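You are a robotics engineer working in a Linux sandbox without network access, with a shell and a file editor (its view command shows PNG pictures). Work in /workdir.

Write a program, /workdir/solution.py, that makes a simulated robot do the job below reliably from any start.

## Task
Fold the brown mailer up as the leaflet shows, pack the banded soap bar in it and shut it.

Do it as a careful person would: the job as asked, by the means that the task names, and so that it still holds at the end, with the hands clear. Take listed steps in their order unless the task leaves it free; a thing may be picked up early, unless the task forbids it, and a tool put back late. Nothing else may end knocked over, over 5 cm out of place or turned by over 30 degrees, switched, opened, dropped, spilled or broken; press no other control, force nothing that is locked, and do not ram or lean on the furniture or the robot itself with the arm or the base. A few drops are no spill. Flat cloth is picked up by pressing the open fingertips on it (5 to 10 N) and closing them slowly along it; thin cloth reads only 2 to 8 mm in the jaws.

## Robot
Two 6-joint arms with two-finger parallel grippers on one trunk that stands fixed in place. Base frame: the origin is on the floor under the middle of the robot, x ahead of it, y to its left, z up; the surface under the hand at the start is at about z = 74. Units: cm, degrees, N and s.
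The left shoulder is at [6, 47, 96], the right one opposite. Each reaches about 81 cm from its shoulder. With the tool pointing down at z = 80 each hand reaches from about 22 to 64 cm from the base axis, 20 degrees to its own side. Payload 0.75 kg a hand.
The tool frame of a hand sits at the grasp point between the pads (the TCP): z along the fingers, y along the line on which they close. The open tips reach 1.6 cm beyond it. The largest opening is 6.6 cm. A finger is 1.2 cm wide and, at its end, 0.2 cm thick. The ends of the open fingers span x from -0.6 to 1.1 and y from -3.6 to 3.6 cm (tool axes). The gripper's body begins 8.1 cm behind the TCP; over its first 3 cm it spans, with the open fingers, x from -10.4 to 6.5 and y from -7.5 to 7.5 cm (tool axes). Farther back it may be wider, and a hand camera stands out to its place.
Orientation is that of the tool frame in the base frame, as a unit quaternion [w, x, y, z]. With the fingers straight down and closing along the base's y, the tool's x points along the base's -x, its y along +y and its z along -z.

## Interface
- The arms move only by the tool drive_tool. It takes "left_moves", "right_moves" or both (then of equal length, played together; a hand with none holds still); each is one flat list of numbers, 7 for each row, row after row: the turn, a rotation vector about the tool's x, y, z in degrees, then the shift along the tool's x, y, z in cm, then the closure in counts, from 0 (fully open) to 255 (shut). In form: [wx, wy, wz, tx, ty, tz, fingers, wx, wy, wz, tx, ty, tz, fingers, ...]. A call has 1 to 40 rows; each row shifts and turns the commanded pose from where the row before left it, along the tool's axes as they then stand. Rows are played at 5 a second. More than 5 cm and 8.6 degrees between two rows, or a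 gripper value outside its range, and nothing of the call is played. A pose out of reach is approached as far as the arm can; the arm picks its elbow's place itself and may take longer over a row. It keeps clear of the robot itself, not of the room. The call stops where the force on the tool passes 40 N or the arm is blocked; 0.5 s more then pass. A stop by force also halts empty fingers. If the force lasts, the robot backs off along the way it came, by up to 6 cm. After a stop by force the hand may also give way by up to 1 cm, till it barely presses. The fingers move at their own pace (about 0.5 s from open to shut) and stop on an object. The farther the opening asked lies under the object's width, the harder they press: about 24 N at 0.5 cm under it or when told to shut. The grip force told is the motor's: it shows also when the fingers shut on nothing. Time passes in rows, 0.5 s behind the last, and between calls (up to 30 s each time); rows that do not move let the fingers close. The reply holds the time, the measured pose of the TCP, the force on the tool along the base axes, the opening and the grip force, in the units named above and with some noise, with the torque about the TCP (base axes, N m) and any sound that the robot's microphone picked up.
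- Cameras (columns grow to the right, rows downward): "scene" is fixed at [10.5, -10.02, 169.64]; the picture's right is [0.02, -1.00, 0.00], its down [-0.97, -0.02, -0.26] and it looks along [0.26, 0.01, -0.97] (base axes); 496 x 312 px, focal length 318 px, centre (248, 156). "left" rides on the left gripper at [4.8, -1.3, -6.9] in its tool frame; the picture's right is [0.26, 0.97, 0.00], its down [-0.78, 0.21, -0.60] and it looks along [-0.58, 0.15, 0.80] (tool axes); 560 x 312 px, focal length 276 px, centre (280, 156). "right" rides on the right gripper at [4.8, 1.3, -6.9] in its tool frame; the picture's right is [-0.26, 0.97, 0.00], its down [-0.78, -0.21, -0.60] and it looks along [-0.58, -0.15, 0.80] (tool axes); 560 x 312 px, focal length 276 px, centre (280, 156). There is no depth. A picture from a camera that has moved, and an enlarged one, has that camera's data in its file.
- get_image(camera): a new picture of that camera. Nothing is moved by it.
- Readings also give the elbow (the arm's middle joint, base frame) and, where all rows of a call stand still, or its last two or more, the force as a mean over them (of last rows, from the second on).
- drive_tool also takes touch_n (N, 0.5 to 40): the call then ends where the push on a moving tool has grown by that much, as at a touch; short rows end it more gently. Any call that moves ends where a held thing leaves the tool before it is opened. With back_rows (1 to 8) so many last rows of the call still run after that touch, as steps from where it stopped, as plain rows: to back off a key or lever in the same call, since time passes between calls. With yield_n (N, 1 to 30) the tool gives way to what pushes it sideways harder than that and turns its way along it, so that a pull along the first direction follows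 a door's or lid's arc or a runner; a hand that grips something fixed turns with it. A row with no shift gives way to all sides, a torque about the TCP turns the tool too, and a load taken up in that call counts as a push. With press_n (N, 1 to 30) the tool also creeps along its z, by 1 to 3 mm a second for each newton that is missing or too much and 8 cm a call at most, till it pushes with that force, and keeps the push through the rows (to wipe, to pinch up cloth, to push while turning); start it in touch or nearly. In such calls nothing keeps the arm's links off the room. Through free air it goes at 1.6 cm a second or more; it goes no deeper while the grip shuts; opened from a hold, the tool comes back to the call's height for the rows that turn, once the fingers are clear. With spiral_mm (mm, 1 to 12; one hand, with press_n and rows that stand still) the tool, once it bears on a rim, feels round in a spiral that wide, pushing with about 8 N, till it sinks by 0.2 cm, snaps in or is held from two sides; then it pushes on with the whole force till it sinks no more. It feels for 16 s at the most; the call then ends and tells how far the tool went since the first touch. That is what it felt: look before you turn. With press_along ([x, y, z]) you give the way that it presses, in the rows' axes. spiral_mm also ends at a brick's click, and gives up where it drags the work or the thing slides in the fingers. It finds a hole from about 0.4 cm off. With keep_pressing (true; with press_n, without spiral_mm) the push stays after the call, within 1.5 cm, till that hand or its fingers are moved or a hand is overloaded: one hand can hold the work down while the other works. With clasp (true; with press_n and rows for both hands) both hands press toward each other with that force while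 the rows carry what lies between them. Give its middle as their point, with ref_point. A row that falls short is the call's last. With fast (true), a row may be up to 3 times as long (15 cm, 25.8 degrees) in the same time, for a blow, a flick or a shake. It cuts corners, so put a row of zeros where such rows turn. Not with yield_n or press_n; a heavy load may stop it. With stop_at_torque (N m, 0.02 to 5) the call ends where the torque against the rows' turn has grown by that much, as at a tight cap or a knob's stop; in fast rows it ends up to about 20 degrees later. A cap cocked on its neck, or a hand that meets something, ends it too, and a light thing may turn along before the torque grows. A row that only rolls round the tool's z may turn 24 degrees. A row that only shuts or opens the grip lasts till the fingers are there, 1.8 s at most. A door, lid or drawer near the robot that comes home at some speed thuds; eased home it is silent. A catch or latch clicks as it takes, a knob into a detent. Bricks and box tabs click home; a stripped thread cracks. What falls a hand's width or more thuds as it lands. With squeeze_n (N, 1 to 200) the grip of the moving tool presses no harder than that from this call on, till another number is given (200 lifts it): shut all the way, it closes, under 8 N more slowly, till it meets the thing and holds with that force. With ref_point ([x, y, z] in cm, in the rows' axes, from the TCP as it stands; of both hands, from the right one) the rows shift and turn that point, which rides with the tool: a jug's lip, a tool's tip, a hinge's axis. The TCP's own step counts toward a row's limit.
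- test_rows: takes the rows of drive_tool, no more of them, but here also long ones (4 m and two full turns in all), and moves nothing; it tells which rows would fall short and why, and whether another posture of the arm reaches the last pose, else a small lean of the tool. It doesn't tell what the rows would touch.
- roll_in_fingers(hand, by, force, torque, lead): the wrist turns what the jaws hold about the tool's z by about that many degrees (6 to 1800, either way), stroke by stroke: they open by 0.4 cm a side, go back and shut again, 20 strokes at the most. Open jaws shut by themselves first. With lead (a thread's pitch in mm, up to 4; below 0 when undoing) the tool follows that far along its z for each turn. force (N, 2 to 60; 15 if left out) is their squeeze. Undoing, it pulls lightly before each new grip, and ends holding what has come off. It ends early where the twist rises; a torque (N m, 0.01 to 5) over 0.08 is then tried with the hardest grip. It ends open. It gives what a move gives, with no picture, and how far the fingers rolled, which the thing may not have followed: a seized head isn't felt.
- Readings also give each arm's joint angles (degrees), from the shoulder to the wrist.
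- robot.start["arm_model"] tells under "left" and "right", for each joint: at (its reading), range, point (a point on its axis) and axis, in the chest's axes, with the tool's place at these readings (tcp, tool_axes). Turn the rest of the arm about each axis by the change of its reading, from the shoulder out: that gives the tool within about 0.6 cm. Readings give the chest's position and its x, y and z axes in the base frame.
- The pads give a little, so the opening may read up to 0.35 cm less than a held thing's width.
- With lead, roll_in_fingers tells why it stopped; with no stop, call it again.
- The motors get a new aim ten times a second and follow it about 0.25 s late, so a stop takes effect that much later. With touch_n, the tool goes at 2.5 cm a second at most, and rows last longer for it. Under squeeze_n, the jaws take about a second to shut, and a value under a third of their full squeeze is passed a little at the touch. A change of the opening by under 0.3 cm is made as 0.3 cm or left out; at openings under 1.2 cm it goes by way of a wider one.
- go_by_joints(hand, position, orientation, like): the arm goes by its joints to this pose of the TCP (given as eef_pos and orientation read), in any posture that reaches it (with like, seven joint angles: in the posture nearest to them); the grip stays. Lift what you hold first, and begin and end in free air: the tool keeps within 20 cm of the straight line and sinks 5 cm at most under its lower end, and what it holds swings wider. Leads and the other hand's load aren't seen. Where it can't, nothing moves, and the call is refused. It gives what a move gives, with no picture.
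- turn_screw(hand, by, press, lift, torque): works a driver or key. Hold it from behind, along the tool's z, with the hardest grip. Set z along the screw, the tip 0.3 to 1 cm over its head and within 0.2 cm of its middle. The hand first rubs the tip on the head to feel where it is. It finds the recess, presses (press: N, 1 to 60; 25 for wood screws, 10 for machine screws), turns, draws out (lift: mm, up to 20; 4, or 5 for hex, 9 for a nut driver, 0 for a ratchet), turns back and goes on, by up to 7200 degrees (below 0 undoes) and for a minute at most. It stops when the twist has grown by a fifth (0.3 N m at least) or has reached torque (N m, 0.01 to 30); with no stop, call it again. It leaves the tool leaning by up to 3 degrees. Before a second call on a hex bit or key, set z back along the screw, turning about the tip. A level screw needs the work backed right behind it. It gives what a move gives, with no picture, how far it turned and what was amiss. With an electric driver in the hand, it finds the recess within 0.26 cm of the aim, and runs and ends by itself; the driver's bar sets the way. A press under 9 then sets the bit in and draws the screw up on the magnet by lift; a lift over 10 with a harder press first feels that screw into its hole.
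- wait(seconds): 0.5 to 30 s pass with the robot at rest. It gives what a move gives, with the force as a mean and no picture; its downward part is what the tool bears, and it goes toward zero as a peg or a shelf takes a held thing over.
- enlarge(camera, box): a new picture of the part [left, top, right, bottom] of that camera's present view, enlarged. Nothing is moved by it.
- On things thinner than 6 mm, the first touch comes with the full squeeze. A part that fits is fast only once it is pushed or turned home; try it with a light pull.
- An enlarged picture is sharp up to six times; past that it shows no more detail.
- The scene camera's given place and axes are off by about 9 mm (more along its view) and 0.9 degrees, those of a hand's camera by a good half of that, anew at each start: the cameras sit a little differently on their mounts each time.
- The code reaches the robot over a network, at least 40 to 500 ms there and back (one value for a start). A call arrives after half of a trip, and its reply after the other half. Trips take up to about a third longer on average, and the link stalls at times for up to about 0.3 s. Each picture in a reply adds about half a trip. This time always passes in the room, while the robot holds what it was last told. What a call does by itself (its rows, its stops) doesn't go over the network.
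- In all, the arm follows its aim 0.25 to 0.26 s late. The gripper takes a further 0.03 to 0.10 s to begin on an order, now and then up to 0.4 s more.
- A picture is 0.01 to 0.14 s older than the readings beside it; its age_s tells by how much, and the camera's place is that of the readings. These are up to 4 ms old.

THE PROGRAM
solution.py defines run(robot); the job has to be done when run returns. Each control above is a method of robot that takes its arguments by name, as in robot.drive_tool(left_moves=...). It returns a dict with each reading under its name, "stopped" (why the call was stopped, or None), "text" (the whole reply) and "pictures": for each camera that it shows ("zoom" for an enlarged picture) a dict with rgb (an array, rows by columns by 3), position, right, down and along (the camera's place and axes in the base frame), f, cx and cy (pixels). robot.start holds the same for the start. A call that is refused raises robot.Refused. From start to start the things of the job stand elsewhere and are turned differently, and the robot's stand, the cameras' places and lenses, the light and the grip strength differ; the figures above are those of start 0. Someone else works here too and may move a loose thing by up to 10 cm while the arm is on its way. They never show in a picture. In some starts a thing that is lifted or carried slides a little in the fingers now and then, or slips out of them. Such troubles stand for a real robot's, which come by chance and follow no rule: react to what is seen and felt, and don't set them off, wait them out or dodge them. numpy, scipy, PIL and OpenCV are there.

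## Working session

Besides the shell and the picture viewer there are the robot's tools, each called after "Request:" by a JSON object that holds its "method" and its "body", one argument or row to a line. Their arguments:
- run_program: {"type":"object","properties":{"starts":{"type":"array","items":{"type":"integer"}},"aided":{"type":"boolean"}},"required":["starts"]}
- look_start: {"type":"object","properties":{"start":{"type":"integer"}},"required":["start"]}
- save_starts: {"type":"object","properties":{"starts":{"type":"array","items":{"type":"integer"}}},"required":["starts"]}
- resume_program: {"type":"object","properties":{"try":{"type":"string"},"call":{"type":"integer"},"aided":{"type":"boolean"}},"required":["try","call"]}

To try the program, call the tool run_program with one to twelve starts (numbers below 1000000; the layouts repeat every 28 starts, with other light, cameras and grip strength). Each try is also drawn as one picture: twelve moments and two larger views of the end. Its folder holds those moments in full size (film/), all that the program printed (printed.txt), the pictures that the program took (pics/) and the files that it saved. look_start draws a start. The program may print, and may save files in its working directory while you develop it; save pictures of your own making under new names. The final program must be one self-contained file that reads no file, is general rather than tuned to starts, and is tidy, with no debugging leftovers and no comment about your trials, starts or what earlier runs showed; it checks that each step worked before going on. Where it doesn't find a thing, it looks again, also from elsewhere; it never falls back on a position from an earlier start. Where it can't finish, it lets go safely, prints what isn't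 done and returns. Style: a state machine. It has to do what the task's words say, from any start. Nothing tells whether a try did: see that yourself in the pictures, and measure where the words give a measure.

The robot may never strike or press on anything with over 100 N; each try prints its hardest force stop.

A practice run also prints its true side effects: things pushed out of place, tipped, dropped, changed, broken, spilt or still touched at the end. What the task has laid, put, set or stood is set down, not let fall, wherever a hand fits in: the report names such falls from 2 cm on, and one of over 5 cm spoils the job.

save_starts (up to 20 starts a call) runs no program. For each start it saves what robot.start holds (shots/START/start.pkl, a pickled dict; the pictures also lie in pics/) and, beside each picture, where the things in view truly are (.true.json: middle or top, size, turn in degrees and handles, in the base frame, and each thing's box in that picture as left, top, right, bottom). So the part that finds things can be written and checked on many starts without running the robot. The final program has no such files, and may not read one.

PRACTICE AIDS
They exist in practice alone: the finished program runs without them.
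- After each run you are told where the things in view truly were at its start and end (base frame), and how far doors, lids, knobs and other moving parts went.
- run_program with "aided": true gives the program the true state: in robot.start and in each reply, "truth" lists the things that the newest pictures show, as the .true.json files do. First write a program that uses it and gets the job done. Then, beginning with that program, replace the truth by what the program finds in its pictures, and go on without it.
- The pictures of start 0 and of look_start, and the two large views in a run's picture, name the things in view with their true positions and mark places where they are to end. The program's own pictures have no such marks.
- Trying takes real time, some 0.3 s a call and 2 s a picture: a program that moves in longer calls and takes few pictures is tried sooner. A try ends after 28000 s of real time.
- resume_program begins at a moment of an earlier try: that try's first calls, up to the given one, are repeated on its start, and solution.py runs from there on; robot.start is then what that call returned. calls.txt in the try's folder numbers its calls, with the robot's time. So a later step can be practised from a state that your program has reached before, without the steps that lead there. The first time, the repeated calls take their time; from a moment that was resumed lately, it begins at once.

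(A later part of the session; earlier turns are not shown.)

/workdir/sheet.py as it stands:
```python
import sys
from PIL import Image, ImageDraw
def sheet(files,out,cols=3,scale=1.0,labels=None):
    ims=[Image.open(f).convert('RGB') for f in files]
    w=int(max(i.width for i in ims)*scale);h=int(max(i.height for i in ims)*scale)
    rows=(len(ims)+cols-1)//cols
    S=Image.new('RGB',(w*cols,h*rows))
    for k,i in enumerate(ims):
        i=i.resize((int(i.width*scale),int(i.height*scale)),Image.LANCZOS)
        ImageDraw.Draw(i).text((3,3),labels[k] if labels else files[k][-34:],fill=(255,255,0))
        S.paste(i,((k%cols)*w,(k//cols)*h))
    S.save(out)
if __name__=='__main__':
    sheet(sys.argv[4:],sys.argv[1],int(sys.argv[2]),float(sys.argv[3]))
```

```bash
cd /workdir; ls runs/003_start1 runs/003_start1/*; head -c 2500 runs/003_start1/printed.txt; cat runs/003_start1/calls.txt
```

```text
runs/003_start1/calls.txt
runs/003_start1/film.png
runs/003_start1/printed.txt
runs/003_start1/solution.py
runs/003_start1/z_a.png
runs/003_start1/z_b.png
runs/003_start1/z_c.png
runs/003_start1/z_d.png
runs/003_start1/z_e.png
runs/003_start1/z_m.png
runs/003_start1/z_m1.png
runs/003_start1/z_m2.png
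runs/003_start1/z_m3.png

runs/003_start1:
calls.txt
film
film.png
pics
printed.txt
solution.py
z_a.png
z_b.png
z_c.png
z_d.png
z_e.png
z_m.png
z_m1.png
z_m2.png
z_m3.png

runs/003_start1/film:
00_0s.png
01_0s.png
02_0s.png
03_0s.png
04_0s.png
05_0s.png
06_4s.png
07_4s.png
08_4s.png
09_4s.png
10_4s.png
11_4s.png

runs/003_start1/pics:
000_left.json
000_left.png
000_right.json
000_right.png
000_scene.json
000_scene.png
001_zoom.json
001_zoom.png
002_zoom.json
002_zoom.png
003_zoom.json
003_zoom.png
004_zoom.json
004_zoom.png
005_zoom.json
005_zoom.png
006_zoom.json
006_zoom.png
007_zoom.json
007_zoom.png
008_zoom.json
008_zoom.png
009_zoom.json
009_zoom.png
a (312, 496, 3) {'position': array([ 20.29, -33.83, 168.65]), 'right': array([ 0.8372, -0.5469,  0.    ]), 'down': array([-0.5135, -0.7862, -0.3438]), 'along': array([ 0.188 ,  0.2879, -0.939 ]), 'f': 635.2, 'cx': 88.8, 'cy': 256.2, 'age_s': 0.031} None
b (312, 496, 3) {'position': array([ 20.29, -33.83, 168.65]), 'right': array([ 0.8372, -0.5469,  0.    ]), 'down': array([-0.5135, -0.7862, -0.3438]), 'along': array([ 0.188 ,  0.2879, -0.939 ]), 'f': 1206.8, 'cx': -7.8, 'cy': 486.7, 'age_s': 0.038} None
c (312, 496, 3) {'position': array([ 20.29, -33.83, 168.65]), 'right': array([ 0.8372, -0.5469,  0.    ]), 'down': array([-0.5135, -0.7862, -0.3438]), 'along': array([ 0.188 ,  0.2879, -0.939 ]), 'f': 1206.8, 'cx': -226.2, 'cy': 424.3, 'age_s': 0.041} None
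d (312, 496, 3) {'position': array([ 20.29, -33.83, 168.65]), 'right': array([ 0.8372, -0.5469,  0.    ]), 'down': array([-0.5135, -0.7862, -0.3438]), 'along': array([ 0.188 ,  0.2879, -0.939 ]), 'f': 1206.8, 'cx': -277.8, 'cy': 237.1, 'age_s': 0.044} None
e (312, 496, 3) {'position': array([ 20.29, -33.83, 168.65]), 'right': array([ 0.8372, -0.5469,  0.    ]), 'down': array([-0.5135, -0.7862, -0.3438]), 'along': array([ 0.188 ,  0.2879, -0.939 ]), 'f': 1206.8, 'cx': -39.0, 'cy': 299.5, 'age_s': 0.02} None
m (312, 496, 3) {'position': array([ 20.29, -33.83, 168.65]), 'right': array([ 0.8372, -0.5469,  0.    ]), 'down': array([-0.5135, -0.7862, -0.3438]), 'along': array([ 0.188 ,  0.2879, -0.939 ]), 'f': 689.6, 'cx': 213.2, 'cy': 126.6, 'age_s': 0.034} None
m1 (312, 496, 3) {'position': array([ 20.29, -33.83, 168.65]), 'right': array([ 0.8372, -0.5469,  0.    ]), 'down': array([-0.5135, -0.7862, -0.3438]), 'along': array([ 0.188 ,  0.2879, -0.939 ]), 'f': 1419.8, 'cx': 323.2, 'cy': 242.3, 'age_s': 0.027} None
m2 (312, 496, 3) {'position': array([ 20.29, -33.83, 168.65]), 'right': array([ 0.8372, -0.5469,  0.    ]), 'down': array([-0.5135, -0.7862, -0.3438]), 'along': array([ 0.188 ,  0.2879, -0.939 ]), 'f': 1340.9, 'cx': 301.7, 'cy': -48.5, 'age_s': 0.033} None
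m3 (312, 496, 3) {'position': array([ 20.29, -33.83, 168.65]), 'right': array([ 0.8372, -0.5469,  0.    ]), 'down': array([-0.5135, -0.7862, -0.3438]), 'along': array([ 0.188 ,  0.2879, -0.939 ]), 'f': 1005.7, 'cx': 99.8, 'cy': 145.6, 'age_s': 0.05} None
dict_keys(['stopped', 'text', '2.60 times; it has an f, cx and cy of its own', 'truth', 'pictures'])
2.60 times; it has an f, cx and cy of its own
[{'name': 'brown mailer', 'centre': [34.5, -7.9, 741 0.1 s enlarge
2 0.6 s enlarge
3 0.9 s enlarge
4 1.3 s enlarge
5 1.7 s enlarge
6 2.1 s enlarge
7 2.5 s enlarge
8 2.9 s enlarge
9 3.4 s enlarge
```

```bash
cd /workdir; python3 sheet.py /tmp/s.png 2 1.6 runs/003_start1/z_{b,c,d,e}.png;  python3 sheet.py /tmp/s2.png 2 1.6 runs/003_start1/z_{m,m1,m2,m3}.png
```

```text
(no output)
```

View /tmp/s.png

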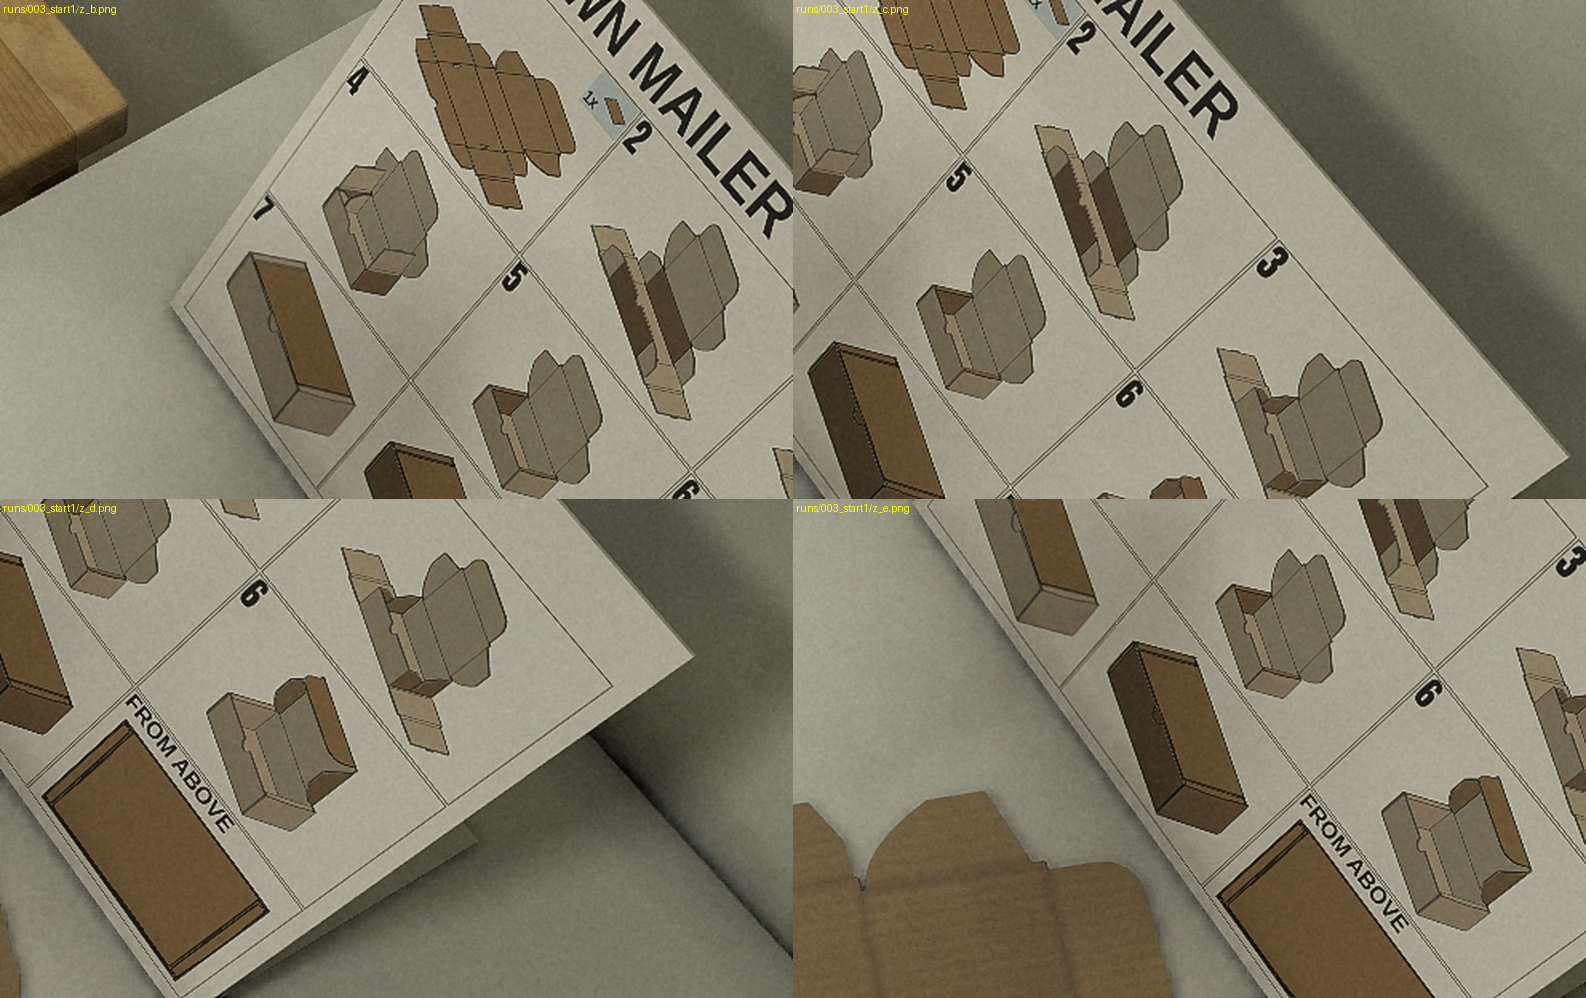

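View /tmp/s2.png

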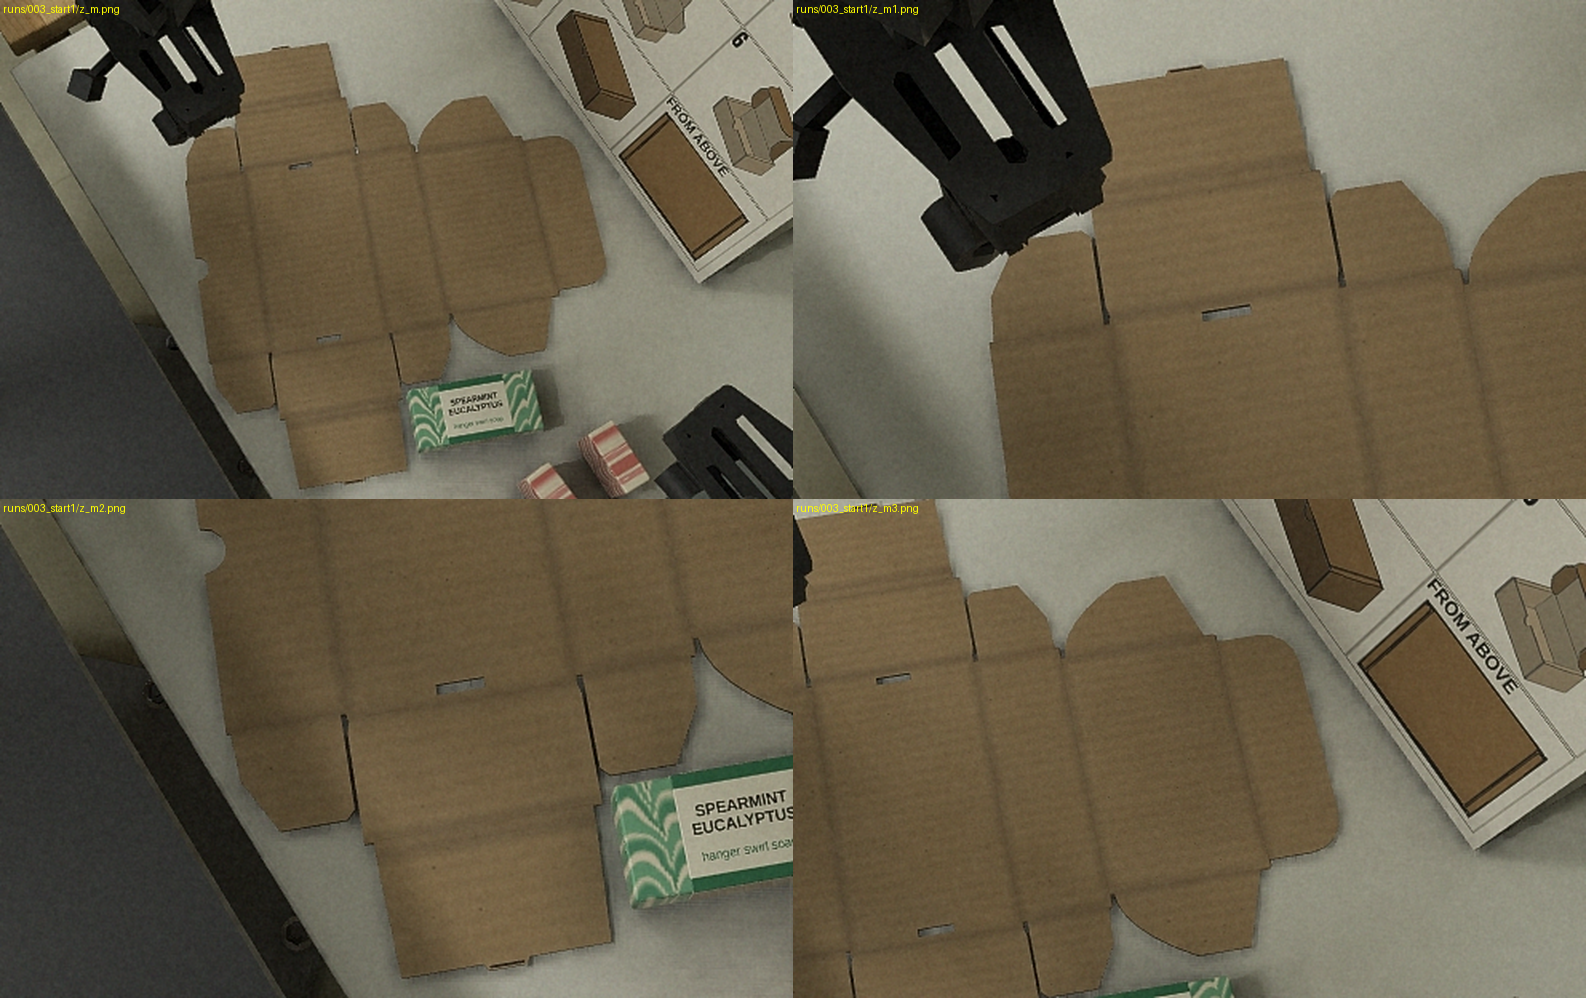

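View /workdir/runs/003_start1/film.png

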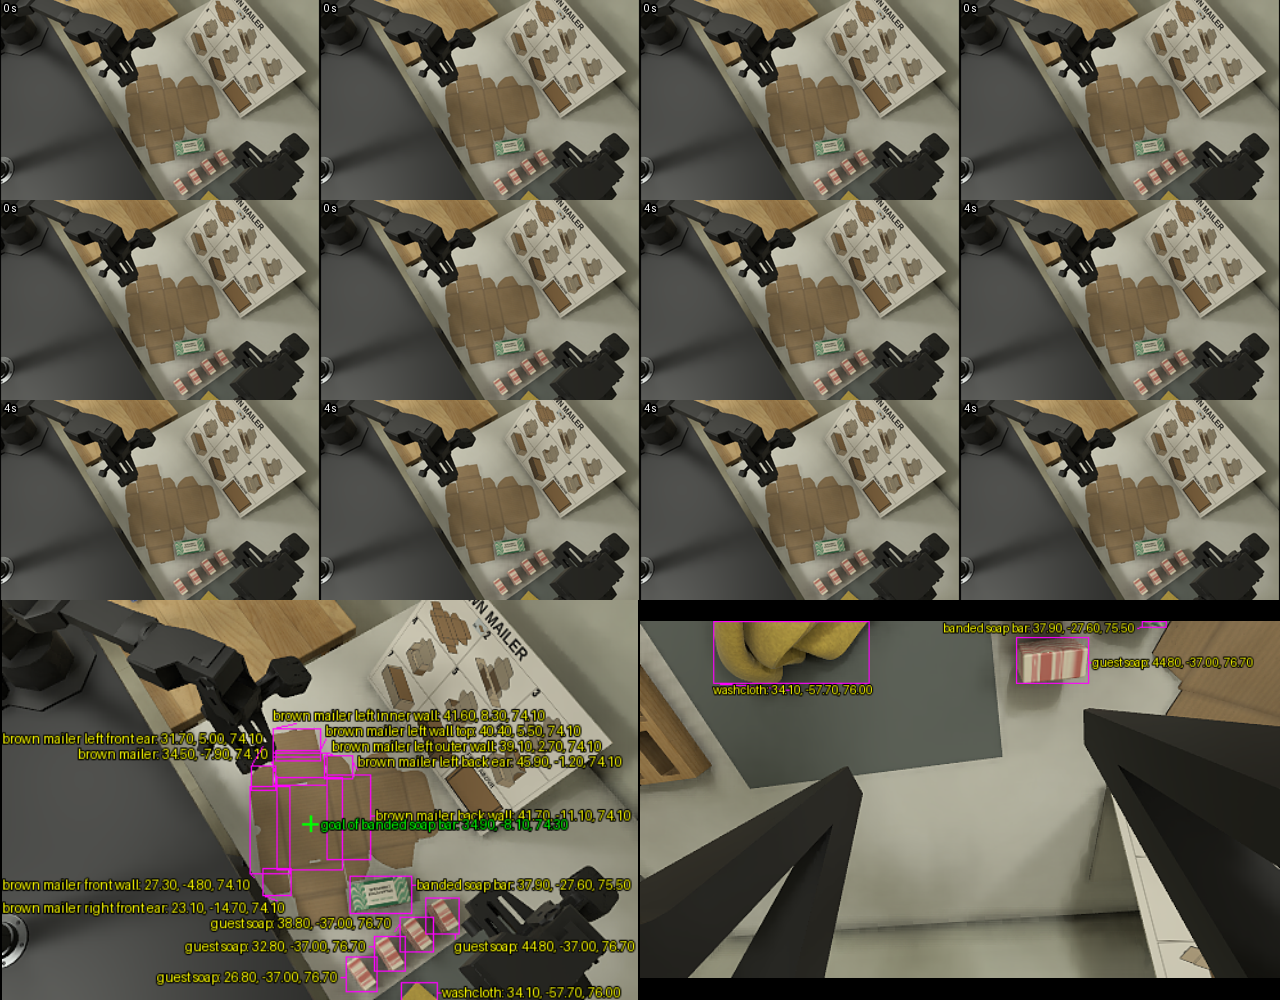

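```bash
cd /workdir; pip list 2>/dev/null | head -30; which gcc g++ cc; cat > solution.py <<'E'
import numpy as np, time
from PIL import Image
def run(robot):
    def show(tag,r,t0):
        print(tag,round(time.time()-t0,2),{k:v for k,v in r.items() if k not in('text','pictures','truth','arm_model')}, list(r.get('pictures',{}).keys()))
    t0=time.time()
    r=robot.drive_tool(left_moves=[0,0,0,0,4,0,0]*6,right_moves=[0,0,0,0,-2,0,0]*6); show('move',r,t0); print(r['text'])
    t0=time.time()
    r=robot.drive_tool(left_moves=[0,0,0,0,0,0,0]*2,right_moves=[0,0,0,0,0,0,0]*2); show('still',r,t0)
    t0=time.time()
    r=robot.drive_tool(left_moves=[0,0,0,0,0,0,0]*2,right_moves=[0,0,0,0,0,0,0]*2); show('still',r,t0)
    t0=time.time()
    r=robot.wait(seconds=2); show('wait',r,t0); print(r['text'])
    t0=time.time()
    r=robot.get_image(camera='scene'); show('img',r,t0); print(r['text'])
    t0=time.time()
    r=robot.test_rows(left_moves=[0,0,0,0,4,0,0]*6); show('test',r,t0); print(r['text'])
    for i in range(8):
        t0=time.time()
        r=robot.drive_tool(left_moves=[0,0,0,0.2,0,0,0]); print(round(time.time()-t0,2),r['left_eef_pos'],r['left_orientation'],r['left_ft_force'])
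    for i in range(8):
        t0=time.time()
        r=robot.drive_tool(left_moves=[0,0,0,-0.2,0,0,0]); print(round(time.time()-t0,2),r['left_eef_pos'],r['left_orientation'],r['left_ft_force'])
    for i,box in enumerate([[150,100,230,150],[150,140,230,190],[150,175,230,225],[220,100,300,150],[220,140,300,190],[220,175,300,225]]):
        t0=time.time()
        r=robot.enlarge(camera='scene',box=box); print(time.time()-t0)
E
```

```text
which: no gcc in (/usr/local/sbin:/usr/local/bin:/usr/sbin:/usr/bin:/sbin:/bin)
which: no g++ in (/usr/local/sbin:/usr/local/bin:/usr/sbin:/usr/bin:/sbin:/bin)
which: no cc in (/usr/local/sbin:/usr/local/bin:/usr/sbin:/usr/bin:/sbin:/bin)
```

Request:
{"method": "run_program", "body": {
  "starts": [0],
  "aided": true
}}

```text
start 0: the program ran to its end; ended at 20 s after 28 calls; force stops 0; side effects: none; picture: runs/004_start0/film.png
truly, at the start (base frame, cm): brown mailer middle [27.5, -4.1, 74.1], turned -88.0 degrees; banded soap bar middle [35.3, -28.0, 75.5], turned 21.0 degrees; brown mailer inside top [27.9, -4.0, 74.3], turned -88.0 degrees; brown mailer left back ear middle [34.9, 6.9, 74.1], turned to 0.0 degrees (shut 90.0, open 0.0); brown mailer back wall middle [35.4, -3.8, 74.1], turned to -0.0 degrees (shut 90.0, open 0.0); brown mailer left lid wing middle [42.9, 6.1, 74.1], turned to 0.0 degrees (shut 90.0, open 0.0); brown mailer left outer wall middle [27.2, 7.5, 74.1], turned to -0.0 degrees (shut 90.0, open 0.0); brown mailer lid middle [43.1, -3.6, 74.1], turned to -0.0 degrees (shut 90.0, open 0.0); guest soap middle [32.8, -37.0, 76.7], turned -92.0 degrees; brown mailer left wall top middle [27.1, 10.6, 74.1], turned to -0.0 degrees (shut 90.0, open 0.0); guest soap middle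 [38.8, -37.0, 76.7], turned -88.0 degrees; brown mailer left inner wall middle [27.0, 13.6, 74.1], turned to -0.0 degrees (shut 90.0, open 0.0); guest soap middle [26.8, -37.0, 76.7], turned -87.0 degrees; guest soap middle [44.8, -37.0, 76.7], turned -93.0 degrees; brown mailer left front ear middle [19.4, 6.5, 74.1], turned to -0.0 degrees (shut 90.0, open 0.0); brown mailer tuck flap middle [50.5, -3.4, 74.1], turned to -0.0 degrees (shut 90.0, open 0.0)
truly, at the end (base frame, cm): brown mailer middle [27.5, -4.1, 74.1], turned -88.0 degrees; banded soap bar middle [35.3, -28.0, 75.5], turned 21.0 degrees; brown mailer inside top [27.9, -4.0, 74.3], turned -88.0 degrees; guest soap middle [32.8, -37.0, 76.7], turned -92.0 degrees; guest soap middle [38.8, -37.0, 76.7], turned -88.0 degrees; guest soap middle [26.8, -37.0, 76.7], turned -87.0 degrees; guest soap middle [44.8, -37.0, 76.7], turned -93.0 degrees; brown mailer left inner wall middle [27.0, 13.6, 74.1], turned to -0.0 degrees (shut 90.0, open 0.0); washcloth middle [34.1, -57.7, 76.0], its own corners [[35.4, -57.5, 74.5], [42.8, -65.9, 74.5], [22.0, -57.0, 74.5], [34.5, -43.8, 74.6]], 40% lying open; brown mailer left wall top middle [27.1, 10.6, 74.1], turned to -0.0 degrees (shut 90.0, open 0.0); brown mailer left back ear middle [34.9, 6.9, 74.1], turned to 0.0 degrees (shut 90.0, open 0.0); brown mailer left outer wall middle [27.2, 7.5, 74.1], turned to -0.0 degrees (shut 90.0, open 0.0); brown mailer left lid wing middle [42.9, 6.1, 74.1], turned to 0.0 degrees (shut 90.0, open 0.0); brown mailer right inner wall middle [28.0, -21.7, 74.1], turned to -0.0 degrees (shut 90.0, open 0.0); brown mailer left front ear middle [19.4, 6.5, 74.1], turned to -0.0 degrees (shut 90.0, open 0.0); brown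 mailer right wall top middle [27.9, -18.7, 74.1], turned to -0.0 degrees (shut 90.0, open 0.0)
truly, parts that move: brown mailer left back ear turns from 90 (shut) to 0 (open) degrees: 0 at the start, 0 to 0 on the way, 0 at the end; brown mailer back wall turns from 90 (shut) to 0 (open) degrees: -0 at the start, -0 to -0 on the way, -0 at the end; brown mailer left lid wing turns from 90 (shut) to 0 (open) degrees: 0 at the start, 0 to 0 on the way, 0 at the end; brown mailer left outer wall turns from 90 (shut) to 0 (open) degrees: -0 at the start, -0 to -0 on the way, -0 at the end; brown mailer lid turns from 90 (shut) to 0 (open) degrees: -0 at the start, -0 to -0 on the way, -0 at the end; brown mailer left wall top turns from 90 (shut) to 0 (open) degrees: -0 at the start, -0 to -0 on the way, -0 at the end; brown mailer left inner wall turns from 90 (shut) to 0 (open) degrees: -0 at the start, -0 to -0 on the way, -0 at the end; brown mailer left front ear turns from 90 (shut) to 0 (open) degrees: -0 at the start, -0 to -0 on the way, -0 at the end
, 0.98], 'right_torque': [-0.11, -0.11, 0.01], 'right_finger_gap': 6.59, 'right_gripper_force': 0.0, 'right_joint angles': [10.9, -9.5, 0.0, 109.9, -0.1, 80.4, 10.8], 'right_elbow': [6.9, -46.81, 126.61], 'chest position': [0.01, -0.03, 95.99], 'chest axes': [[1.0, 0.0, 0.0], [0.0, 1.0, 0.0], [0.0, 0.0, 1.0]]} []
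clock: 6.3
left_eef_pos: [35.25, 27.31, 97.62]
left_orientation: [-0.009, 0.001, 1.0, 0.005]
left_ft_force: [9.3, -6.2, 1.5]
left_mean force: [9.53, -6.54, 0.72]
left_torque: [0.14, 0.2, 0.03]
left_finger_gap: 6.59
left_gripper_force: 0.0
left_joint angles: [33.9, 1.7, 0.0, 104.2, 0.1, 75.3, 33.7]
left_elbow: [11.69, 43.2, 125.81]
right_eef_pos: [35.62, -41.34, 101.15]
right_orientation: [-0.006, -0.001, 1.0, -0.002]
right_ft_force: [8.0, 2.4, 0.6]
right_mean force: [8.69, 2.11, 0.98]
right_torque: [-0.11, -0.11, 0.01]
right_finger_gap: 6.59
right_gripper_force: 0.0
right_joint angles: [10.9, -9.5, 0.0, 109.9, -0.1, 80.4, 10.8]
right_elbow: [6.9, -46.81, 126.61]
chest position: [0.01, -0.03, 95.99]
chest axes: [[1.0, 0.0, 0.0], [0.0, 1.0, 0.0], [0.0, 0.0, 1.0]]
img 0.42 {'stopped': None, 'taken': ''} ['scene']
taken
test 0.11 {'stopped': None, 'every row is in reach': ''} []
every row is in reach
0.42 [35.17, 27.34, 97.65] [-0.009, 0.002, 1.0, 0.005] [11.8, -7.4, 1.2]
0.41 [35.0, 27.36, 97.7] [-0.009, 0.002, 1.0, 0.005] [11.0, -7.2, 1.8]
0.46 [34.72, 27.27, 97.77] [-0.008, 0.002, 1.0, 0.004] [10.6, -6.5, 1.3]
0.44 [34.53, 27.29, 97.75] [-0.008, 0.002, 1.0, 0.005] [10.7, -7.5, 1.1]
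0.42 [34.35, 27.35, 97.77] [-0.008, 0.002, 1.0, 0.005] [10.1, -6.1, 1.1]
0.43 [34.15, 27.28, 97.7] [-0.009, 0.002, 1.0, 0.005] [11.0, -6.6, 1.6]
0.44 [33.92, 27.35, 97.71] [-0.008, 0.001, 1.0, 0.005] [11.3, -6.8, 1.8]
0.49 [33.73, 27.3, 97.73] [-0.008, 0.002, 1.0, 0.005] [10.4, -6.6, 2.3]
0.45 [33.71, 27.32, 97.74] [-0.008, 0.002, 1.0, 0.005] [4.7, -2.7, -1.0]
0.46 [33.71, 27.31, 97.75] [-0.008, 0.002, 1.0, 0.004] [-0.4, 1.4, -3.2]
0.44 [33.91, 27.31, 97.93] [-0.005, 0.002, 1.0, 0.003] [-7.2, 4.5, -4.4]
0.45 [34.15, 27.26, 98.03] [-0.004, 0.002, 1.0, 0.002] [-7.3, 5.2, -3.1]
0.44 [34.26, 27.26, 98.08] [-0.004, 0.002, 1.0, 0.002] [-9.1, 4.9, -2.7]
0.42 [34.51, 27.3, 98.01] [-0.004, 0.002, 1.0, 0.002] [-8.3, 5.7, -3.3]
0.5 [34.7, 27.37, 97.99] [-0.005, 0.003, 1.0, 0.002] [-8.1, 5.2, -3.3]
0.43 [34.86, 27.36, 98.04] [-0.004, 0.003, 1.0, 0.002] [-9.3, 4.7, -3.7]
0.252399206161499
0.21165204048156738
0.2060081958770752
0.207289457321167
0.2102193832397461
0.21584796905517578
```

```bash
cd /workdir; head -c 4500 runs/004_start0/printed.txt; ls runs/004_start0/pics; python3 -c "
import numpy,scipy,cv2,PIL; print(numpy.__version__,scipy.__version__,cv2.__version__,PIL.__version__)
try:
    import matplotlib; print('mpl')
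except Exception as e: print(e)
"
```

```text
move 1.0 {'stopped': None, 'clock': 1.8, 'left_eef_pos': [35.36, 27.22, 97.72], 'left_orientation': [-0.008, 0.001, 1.0, 0.004], 'left_ft_force': [10.3, -7.8, 1.6], 'left_torque': [0.11, 0.2, 0.02], 'left_finger_gap': 6.59, 'left_gripper_force': 0.0, 'left_joint angles': [33.9, 1.8, 0.0, 103.8, 0.1, 75.4, 33.7], 'left_elbow': [11.7, 43.1, 125.82], 'right_eef_pos': [35.71, -41.29, 101.18], 'right_orientation': [-0.006, -0.001, 1.0, -0.002], 'right_ft_force': [10.1, 1.8, 1.5], 'right_torque': [-0.02, -0.21, -0.01], 'right_finger_gap': 6.59, 'right_gripper_force': 0.1, 'right_joint angles': [10.9, -9.4, 0.0, 109.7, -0.1, 80.3, 10.8], 'right_elbow': [6.99, -46.82, 126.6], "left joints allow a turn about the tool's z of": [200.0, -140.0], "right joints allow a turn about the tool's z of": [160.0, -180.0], 'chest position': [0.01, -0.03, 95.99], 'chest axes': [[1.0, 0.0, 0.0], [0.0, 1.0, 0.0], [0.0, 0.0, 1.0]]} []
clock: 1.8
left_eef_pos: [35.36, 27.22, 97.72]
left_orientation: [-0.008, 0.001, 1.0, 0.004]
left_ft_force: [10.3, -7.8, 1.6]
left_torque: [0.11, 0.2, 0.02]
left_finger_gap: 6.59
left_gripper_force: 0.0
left_joint angles: [33.9, 1.8, 0.0, 103.8, 0.1, 75.4, 33.7]
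left_elbow: [11.7, 43.1, 125.82]
right_eef_pos: [35.71, -41.29, 101.18]
right_orientation: [-0.006, -0.001, 1.0, -0.002]
right_ft_force: [10.1, 1.8, 1.5]
right_torque: [-0.02, -0.21, -0.01]
right_finger_gap: 6.59
right_gripper_force: 0.1
right_joint angles: [10.9, -9.4, 0.0, 109.7, -0.1, 80.3, 10.8]
right_elbow: [6.99, -46.82, 126.6]
left joints allow a turn about the tool's z of: [200.0, -140.0]
right joints allow a turn about the tool's z of: [160.0, -180.0]
chest position: [0.01, -0.03, 95.99]
chest axes: [[1.0, 0.0, 0.0], [0.0, 1.0, 0.0], [0.0, 0.0, 1.0]]
still 0.52 {'stopped': None, 'clock': 2.8, 'left_eef_pos': [35.28, 27.29, 97.62], 'left_orientation': [-0.009, 0.001, 1.0, 0.005], 'left_ft_force': [11.0, -6.3, 0.8], 'left_mean force': [10.84, -7.11, 1.4], 'left_torque': [0.16, 0.23, 0.04], 'left_finger_gap': 6.59, 'left_gripper_force': 0.1, 'left_joint angles': [33.9, 1.8, 0.0, 104.1, 0.1, 75.3, 33.7], 'left_elbow': [11.69, 43.2, 125.81], 'right_eef_pos': [35.67, -41.33, 101.17], 'right_orientation': [-0.006, -0.001, 1.0, -0.002], 'right_ft_force': [10.4, 2.4, 1.4], 'right_mean force': [9.99, 2.32, 1.37], 'right_torque': [-0.05, -0.19, -0.02], 'right_finger_gap': 6.59, 'right_gripper_force': 0.0, 'right_joint angles': [10.9, -9.4, 0.0, 109.9, -0.1, 80.4, 10.8], 'right_elbow': [6.9, -46.81, 126.61], "left joints allow a turn about the tool's z of": [200.0, -140.0], "right joints allow a turn about the tool's z of": [160.0, -180.0], 'chest position': [0.01, -0.03, 95.99], 'chest axes': [[1.0, 0.0, 0.0], [0.0, 1.0, 0.0], [0.0, 0.0, 1.0]]} []
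still 0.53 {'stopped': None, 'clock': 3.8, 'left_eef_pos': [35.27, 27.3, 97.62], 'left_orientation': [-0.009, 0.001, 1.0, 0.005], 'left_ft_force': [9.1, -7.2, 0.8], 'left_mean force': [10.32, -7.03, 1.01], 'left_torque': [0.16, 0.2, -0.02], 'left_finger_gap': 6.59, 'left_gripper_force': 0.0, 'left_joint angles': [33.9, 1.7, 0.0, 104.2, 0.1, 75.3, 33.7], 'left_elbow': [11.69, 43.2, 125.81], 'right_eef_pos': [35.65, -41.33, 101.16], 'right_orientation': [-0.006, -0.001, 1.0, -0.002], 'right_ft_force': [9.1, 1.9, 1.9], 'right_mean force': [9.31, 2.35, 1.43], 'right_torque': [-0.07, -0.14, -0.02], 'right_finger_gap': 6.59, 'right_gripper_force': 0.1, 'right_joint angles': [10.9, -9.5, 0.0, 109.9, -0.1, 80.4, 10.8], 'right_elbow': [6.9, -46.81, 126.61], "left joints allow a turn about the tool's z of": [200.0, -140.0], "right joints allow a turn about the tool's z of": [160.0, -180.0], 'chest position': [0.01, -0.03, 95.99], 'chest axes': [[1.0, 0.0, 0.0], [0.0, 1.0, 0.0], [0.0, 0.0, 1.0]]} []
wait 1.24 {'stopped': None, 'clock': 6.3, 'left_eef_pos': [35.25, 27.31, 97.62], 'left_orientation': [-0.009, 0.001, 1.0, 0.005], 'left_ft_force': [9.3, -6.2, 1.5], 'left_mean force': [9.53, -6.54, 0.72], 'left_torque': [0.14, 0.2, 0.03], 'left_finger_gap': 6.59, 'left_gripper_force': 0.0, 'left_joint angles': [33.9, 1.7, 0.0, 104.2, 0.1, 75.3, 33.7], 'left_elbow': [11.69, 43.2, 125.81], 'right_eef_pos': [35.62, -41.34, 101.15], 'right_orientation': [-0.006, -0.001, 1.0, -0.002], 'right_ft_force': [8.0, 2.4, 0.6], 'right_mean force': [8.69, 2.11, 0.98], 'right_torque': [-0.11, -0.11, 0.01], 'right_finger_gap': 6.59, 'right_gripper_force': 0.0, 'right_joint angles': [10.9, -9.5, 0.0, 109.9, -0.1, 80.4, 10.8], 'right_elbow': [6.9, 000_left.json
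000_left.png
000_right.json
000_right.png
000_scene.json
000_scene.png
006_scene.json
006_scene.png
026_zoom.json
026_zoom.png
027_zoom.json
027_zoom.png
028_zoom.json
028_zoom.png
029_zoom.json
029_zoom.png
030_zoom.json
030_zoom.png
031_zoom.json
031_zoom.png
2.3.5 1.16.1 4.12.0 12.3.0
No module named 'matplotlib'
```

```bash
cd /workdir; cat > geo1.py <<'E'
import json,numpy as np,collections
acc=collections.defaultdict(list)
for s in range(14):
    d=json.load(open(f'shots/{s}/pics/000_scene.true.json'))['things']
    m=[x for x in d if x['name']=='brown mailer'][0]
    # better yaw from far parts
    c=np.array(m['centre'][:2]); a=np.radians(m['yaw']+90)
    # refine yaw by symmetry: inner wall lies on the Y axis
    for x in d:
        if x['name'].endswith('left inner wall'):
            v=np.array(x['handles'][0][:2])-c; a2=np.arctan2(v[1],v[0])-np.pi/2
            a=np.clip(a2,a-np.radians(.5),a+np.radians(.5))
    R=np.array([[np.cos(a),np.sin(a)],[-np.sin(a),np.cos(a)]])
    for x in d:
        if 'mailer' in x['name']:
            for k in('centre','pivot','top','handles'):
                if k in x:
                    p=x[k][0] if k=='handles' else x[k]
                    acc[(x['name'],k)].append(R@(np.array(p[:2])-c))
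for k in sorted(acc):
    print(k,len(acc[k]),np.round(np.mean(acc[k],0),2),np.round(np.std(acc[k],0),2))
import pickle
for s in range(14):
    d=pickle.load(open(f'shots/{s}/start.pkl','rb'))
    p=d['pictures']['scene']
    print(s,d['chest position'],d['arm_model']['left']['point'][1],p['position'],p['along'],p['f'],d['pictures']['left']['f'],d['pictures']['right']['f'],d['left_eef_pos'],d['right_eef_pos'])
E
python3 geo1.py
```

```text
('brown mailer', 'centre') 14 [0. 0.] [0. 0.]
('brown mailer back wall', 'centre') 11 [ 7.9  -0.02] [0.02 0.05]
('brown mailer back wall', 'pivot') 11 [ 5.13 -0.  ] [0.04 0.05]
('brown mailer front wall', 'centre') 12 [-7.88 -0.01] [0.04 0.05]
('brown mailer front wall', 'pivot') 12 [-5.16 -0.01] [0.04 0.05]
('brown mailer inside', 'top') 14 [ 0.39 -0.01] [0.03 0.04]
('brown mailer left back ear', 'centre') 12 [ 7.76 10.72] [0.05 0.03]
('brown mailer left back ear', 'handles') 12 [ 7.36 12.41] [0.04 0.06]
('brown mailer left back ear', 'pivot') 12 [7.96 8.47] [0.03 0.05]
('brown mailer left front ear', 'centre') 13 [-7.77 10.72] [0.04 0.06]
('brown mailer left front ear', 'handles') 13 [-7.38 12.43] [0.03 0.06]
('brown mailer left front ear', 'pivot') 13 [-7.98  8.47] [0.03 0.04]
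('brown mailer left inner wall', 'centre') 12 [-1.000e-02  1.768e+01] [0.03 0.05]
('brown mailer left inner wall', 'handles') 12 [-0.   19.62] [0.01 0.04]
('brown mailer left inner wall', 'pivot') 12 [-1.0e-02  1.5e+01] [0.04 0.05]
('brown mailer left lid wing', 'centre') 8 [15.7   9.67] [0.03 0.06]
('brown mailer left lid wing', 'handles') 8 [16.76 11.49] [0.02 0.06]
('brown mailer left lid wing', 'pivot') 8 [15.46  7.7 ] [0.03 0.04]
('brown mailer left outer wall', 'centre') 14 [-1.000e-02  1.158e+01] [0.05 0.04]
('brown mailer left outer wall', 'pivot') 14 [0.01 8.82] [0.03 0.05]
('brown mailer left wall top', 'centre') 14 [-1.000e-02  1.467e+01] [0.04 0.05]
('brown mailer left wall top', 'pivot') 14 [-0.   14.32] [0.04 0.05]
('brown mailer lid', 'centre') 6 [15.65  0.  ] [0.04 0.06]
('brown mailer lid', 'pivot') 6 [ 1.065e+01 -1.000e-02] [0.04 0.05]
('brown mailer right back ear', 'centre') 6 [  7.8  -10.73] [0.05 0.06]
('brown mailer right back ear', 'handles') 6 [  7.39 -12.45] [0.07 0.05]
('brown mailer right back ear', 'pivot') 6 [ 7.99 -8.5 ] [0.07 0.05]
('brown mailer right front ear', 'centre') 7 [ -7.75 -10.77] [0.04 0.03]
('brown mailer right front ear', 'handles') 7 [ -7.35 -12.47] [0.05 0.05]
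('brown mailer right front ear', 'pivot') 7 [-7.96 -8.53] [0.04 0.02]
('brown mailer right inner wall', 'centre') 9 [-1.00e-02 -1.77e+01] [0.06 0.03]
('brown mailer right inner wall', 'handles') 9 [-1.000e-02 -1.964e+01] [0.07 0.05]
('brown mailer right inner wall', 'pivot') 9 [ 1.000e-02 -1.502e+01] [0.06 0.05]
('brown mailer right lid wing', 'centre') 2 [15.66 -9.71] [0.01 0.01]
('brown mailer right lid wing', 'handles') 2 [ 16.74 -11.57] [0.02 0.  ]
('brown mailer right lid wing', 'pivot') 2 [15.5  -7.76] [0. 0.]
('brown mailer right outer wall', 'centre') 7 [  0.02 -11.62] [0.05 0.05]
('brown mailer right outer wall', 'pivot') 7 [ 0.03 -8.83] [0.04 0.03]
('brown mailer right wall top', 'centre') 7 [ 1.00e-02 -1.47e+01] [0.07 0.03]
('brown mailer right wall top', 'pivot') 7 [ -0.   -14.36] [0.07 0.03]
('brown mailer tuck flap', 'centre') 1 [23.01 -0.  ] [0. 0.]
('brown mailer tuck flap', 'handles') 1 [24.61 -0.05] [0. 0.]
('brown mailer tuck flap', 'pivot') 1 [20.61 -0.03] [0. 0.]
0 [0.01, -0.03, 95.99] [6.0, 47.0, 0.0] [ 10.5  -10.02 169.64] [ 0.2605  0.0055 -0.9655] 318.2 276.3 276.3 [35.05, 3.19, 97.6] [35.5, -29.42, 101.19]
1 [-0.01, -0.01, 95.98] [6.0, 47.0, 0.0] [ 20.29 -33.83 168.65] [ 0.188   0.2879 -0.939 ] 386.8 276.3 276.3 [28.77, 0.04, 100.76] [41.39, -43.65, 102.18]
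2 [-0.01, -0.02, 96.01] [6.0, 47.0, 0.0] [ 23.68 -37.3  165.86] [ 0.1577  0.3293 -0.931 ] 428.6 276.3 276.3 [28.76, -0.58, 100.34] [34.1, -30.13, 97.41]
3 [0.01, 0.01, 96.0] [6.0, 47.0, 0.0] [ 12.84  -4.   167.67] [ 0.24   -0.0625 -0.9688] 337.2 276.3 276.3 [33.59, 10.71, 97.87] [30.51, -17.89, 106.46]
4 [0.01, -0.01, 95.99] [6.0, 47.0, 0.0] [ 15.15 -28.87 164.36] [ 0.294   0.2994 -0.9077] 391.7 276.3 276.3 [28.57, 3.89, 105.67] [42.83, -30.12, 100.03]
5 [0.01, 0.01, 95.99] [6.0, 47.0, 0.0] [ 19.97  -9.54 169.64] [ 0.188  -0.0058 -0.9822] 317.6 276.3 276.3 [34.55, 6.97, 97.02] [44.09, -30.62, 101.59]
6 [-0.0, 0.01, 96.01] [6.0, 47.0, 0.0] [ 14.21 -25.2  166.31] [ 0.2779  0.1288 -0.9519] 330.6 276.3 276.3 [34.65, 6.43, 101.37] [36.37, -31.52, 102.24]
7 [-0.0, 0.01, 96.0] [6.0, 47.0, 0.0] [ 13.68 -21.94 170.3 ] [ 0.2539  0.0521 -0.9658] 307.1 276.3 276.3 [28.7, -1.31, 99.71] [42.1, -39.08, 107.46]
8 [0.0, -0.01, 95.98] [6.0, 47.0, 0.0] [ 15.64 -19.94 168.74] [ 0.211   0.1151 -0.9707] 283.5 276.3 276.3 [34.21, 8.26, 98.21] [41.47, -34.57, 97.78]
9 [-0.02, 0.01, 96.0] [6.0, 47.0, 0.0] [ 24.53 -10.68 170.71] [ 0.177   0.0315 -0.9837] 317.9 276.3 276.3 [34.74, 6.14, 103.7] [46.78, -30.3, 98.21]
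10 [-0.0, 0.02, 95.99] [6.0, 47.0, 0.0] [ 16.56 -10.24 167.4 ] [ 0.2201  0.0814 -0.9721] 299.4 276.3 276.3 [32.93, 12.66, 100.32] [32.24, -14.42, 104.95]
11 [0.01, -0.01, 95.99] [6.0, 47.0, 0.0] [ 16.12 -70.16 135.76] [ 0.3011  0.7154 -0.6305] 392.9 276.3 276.3 [34.99, 3.65, 101.49] [34.49, -23.52, 106.93]
12 [-0.01, 0.03, 96.01] [6.0, 47.0, 0.0] [  5.97  -7.68 166.17] [ 0.364  -0.0028 -0.9314] 351.1 276.3 276.3 [34.81, 5.27, 103.13] [42.49, -29.28, 99.02]
13 [0.02, 0.01, 96.01] [6.0, 47.0, 0.0] [ 16.81 -13.97 170.33] [ 0.214   0.0964 -0.9721] 285.9 276.3 276.3 [28.05, 6.81, 106.88] [44.49, -26.56, 99.35]
```

```bash
cd /workdir; cat > rect.py <<'E'
import json,numpy as np,cv2
def cam(path):
    d=json.load(open(path.replace('.png','.json'))); d={k:(np.array(v) if isinstance(v,list) else v) for k,v in d.items()}
    d['rgb']=cv2.imread(path)[:,:,::-1].copy(); return d
def proj(c,P):
    q=P-c['position']; z=q@c['along']
    return np.stack([c['cx']+c['f']*(q@c['right'])/z,c['cy']+c['f']*(q@c['down'])/z],-1)
def rect(c,ctr,yaw,z,xr,yr,ppc):
    X,Y=np.meshgrid(np.arange(xr[1],xr[0],-1/ppc),np.arange(yr[1],yr[0],-1/ppc),indexing='ij')
    a=np.radians(yaw)
    P=np.stack([ctr[0]+X*np.cos(a)-Y*np.sin(a),ctr[1]+X*np.sin(a)+Y*np.cos(a),0*X+z],-1)
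    uv=proj(c,P).astype(np.float32)-0.5
    im=cv2.remap(c['rgb'],uv[...,0],uv[...,1],cv2.INTER_CUBIC)
    m=(uv[...,0]>1)&(uv[...,1]>1)&(uv[...,0]<c['rgb'].shape[1]-2)&(uv[...,1]<c['rgb'].shape[0]-2)
    return im,m
if __name__=='__main__':
    out=None
    for i in [6,7,8,9]:
        c=cam(f'runs/003_start1/pics/{i:03d}_zoom.png')
        im,m=rect(c,(34.5,-7.9),-23.6,74.3,(-15,29),(-25,25),30)
        if out is None: out=im
        out[m]=im[m]
    cv2.imwrite('/tmp/r.png',out[:,:,::-1])
    np.save('/tmp/r.npy',out)
E
python3 rect.py
```

```text
(no output)
```

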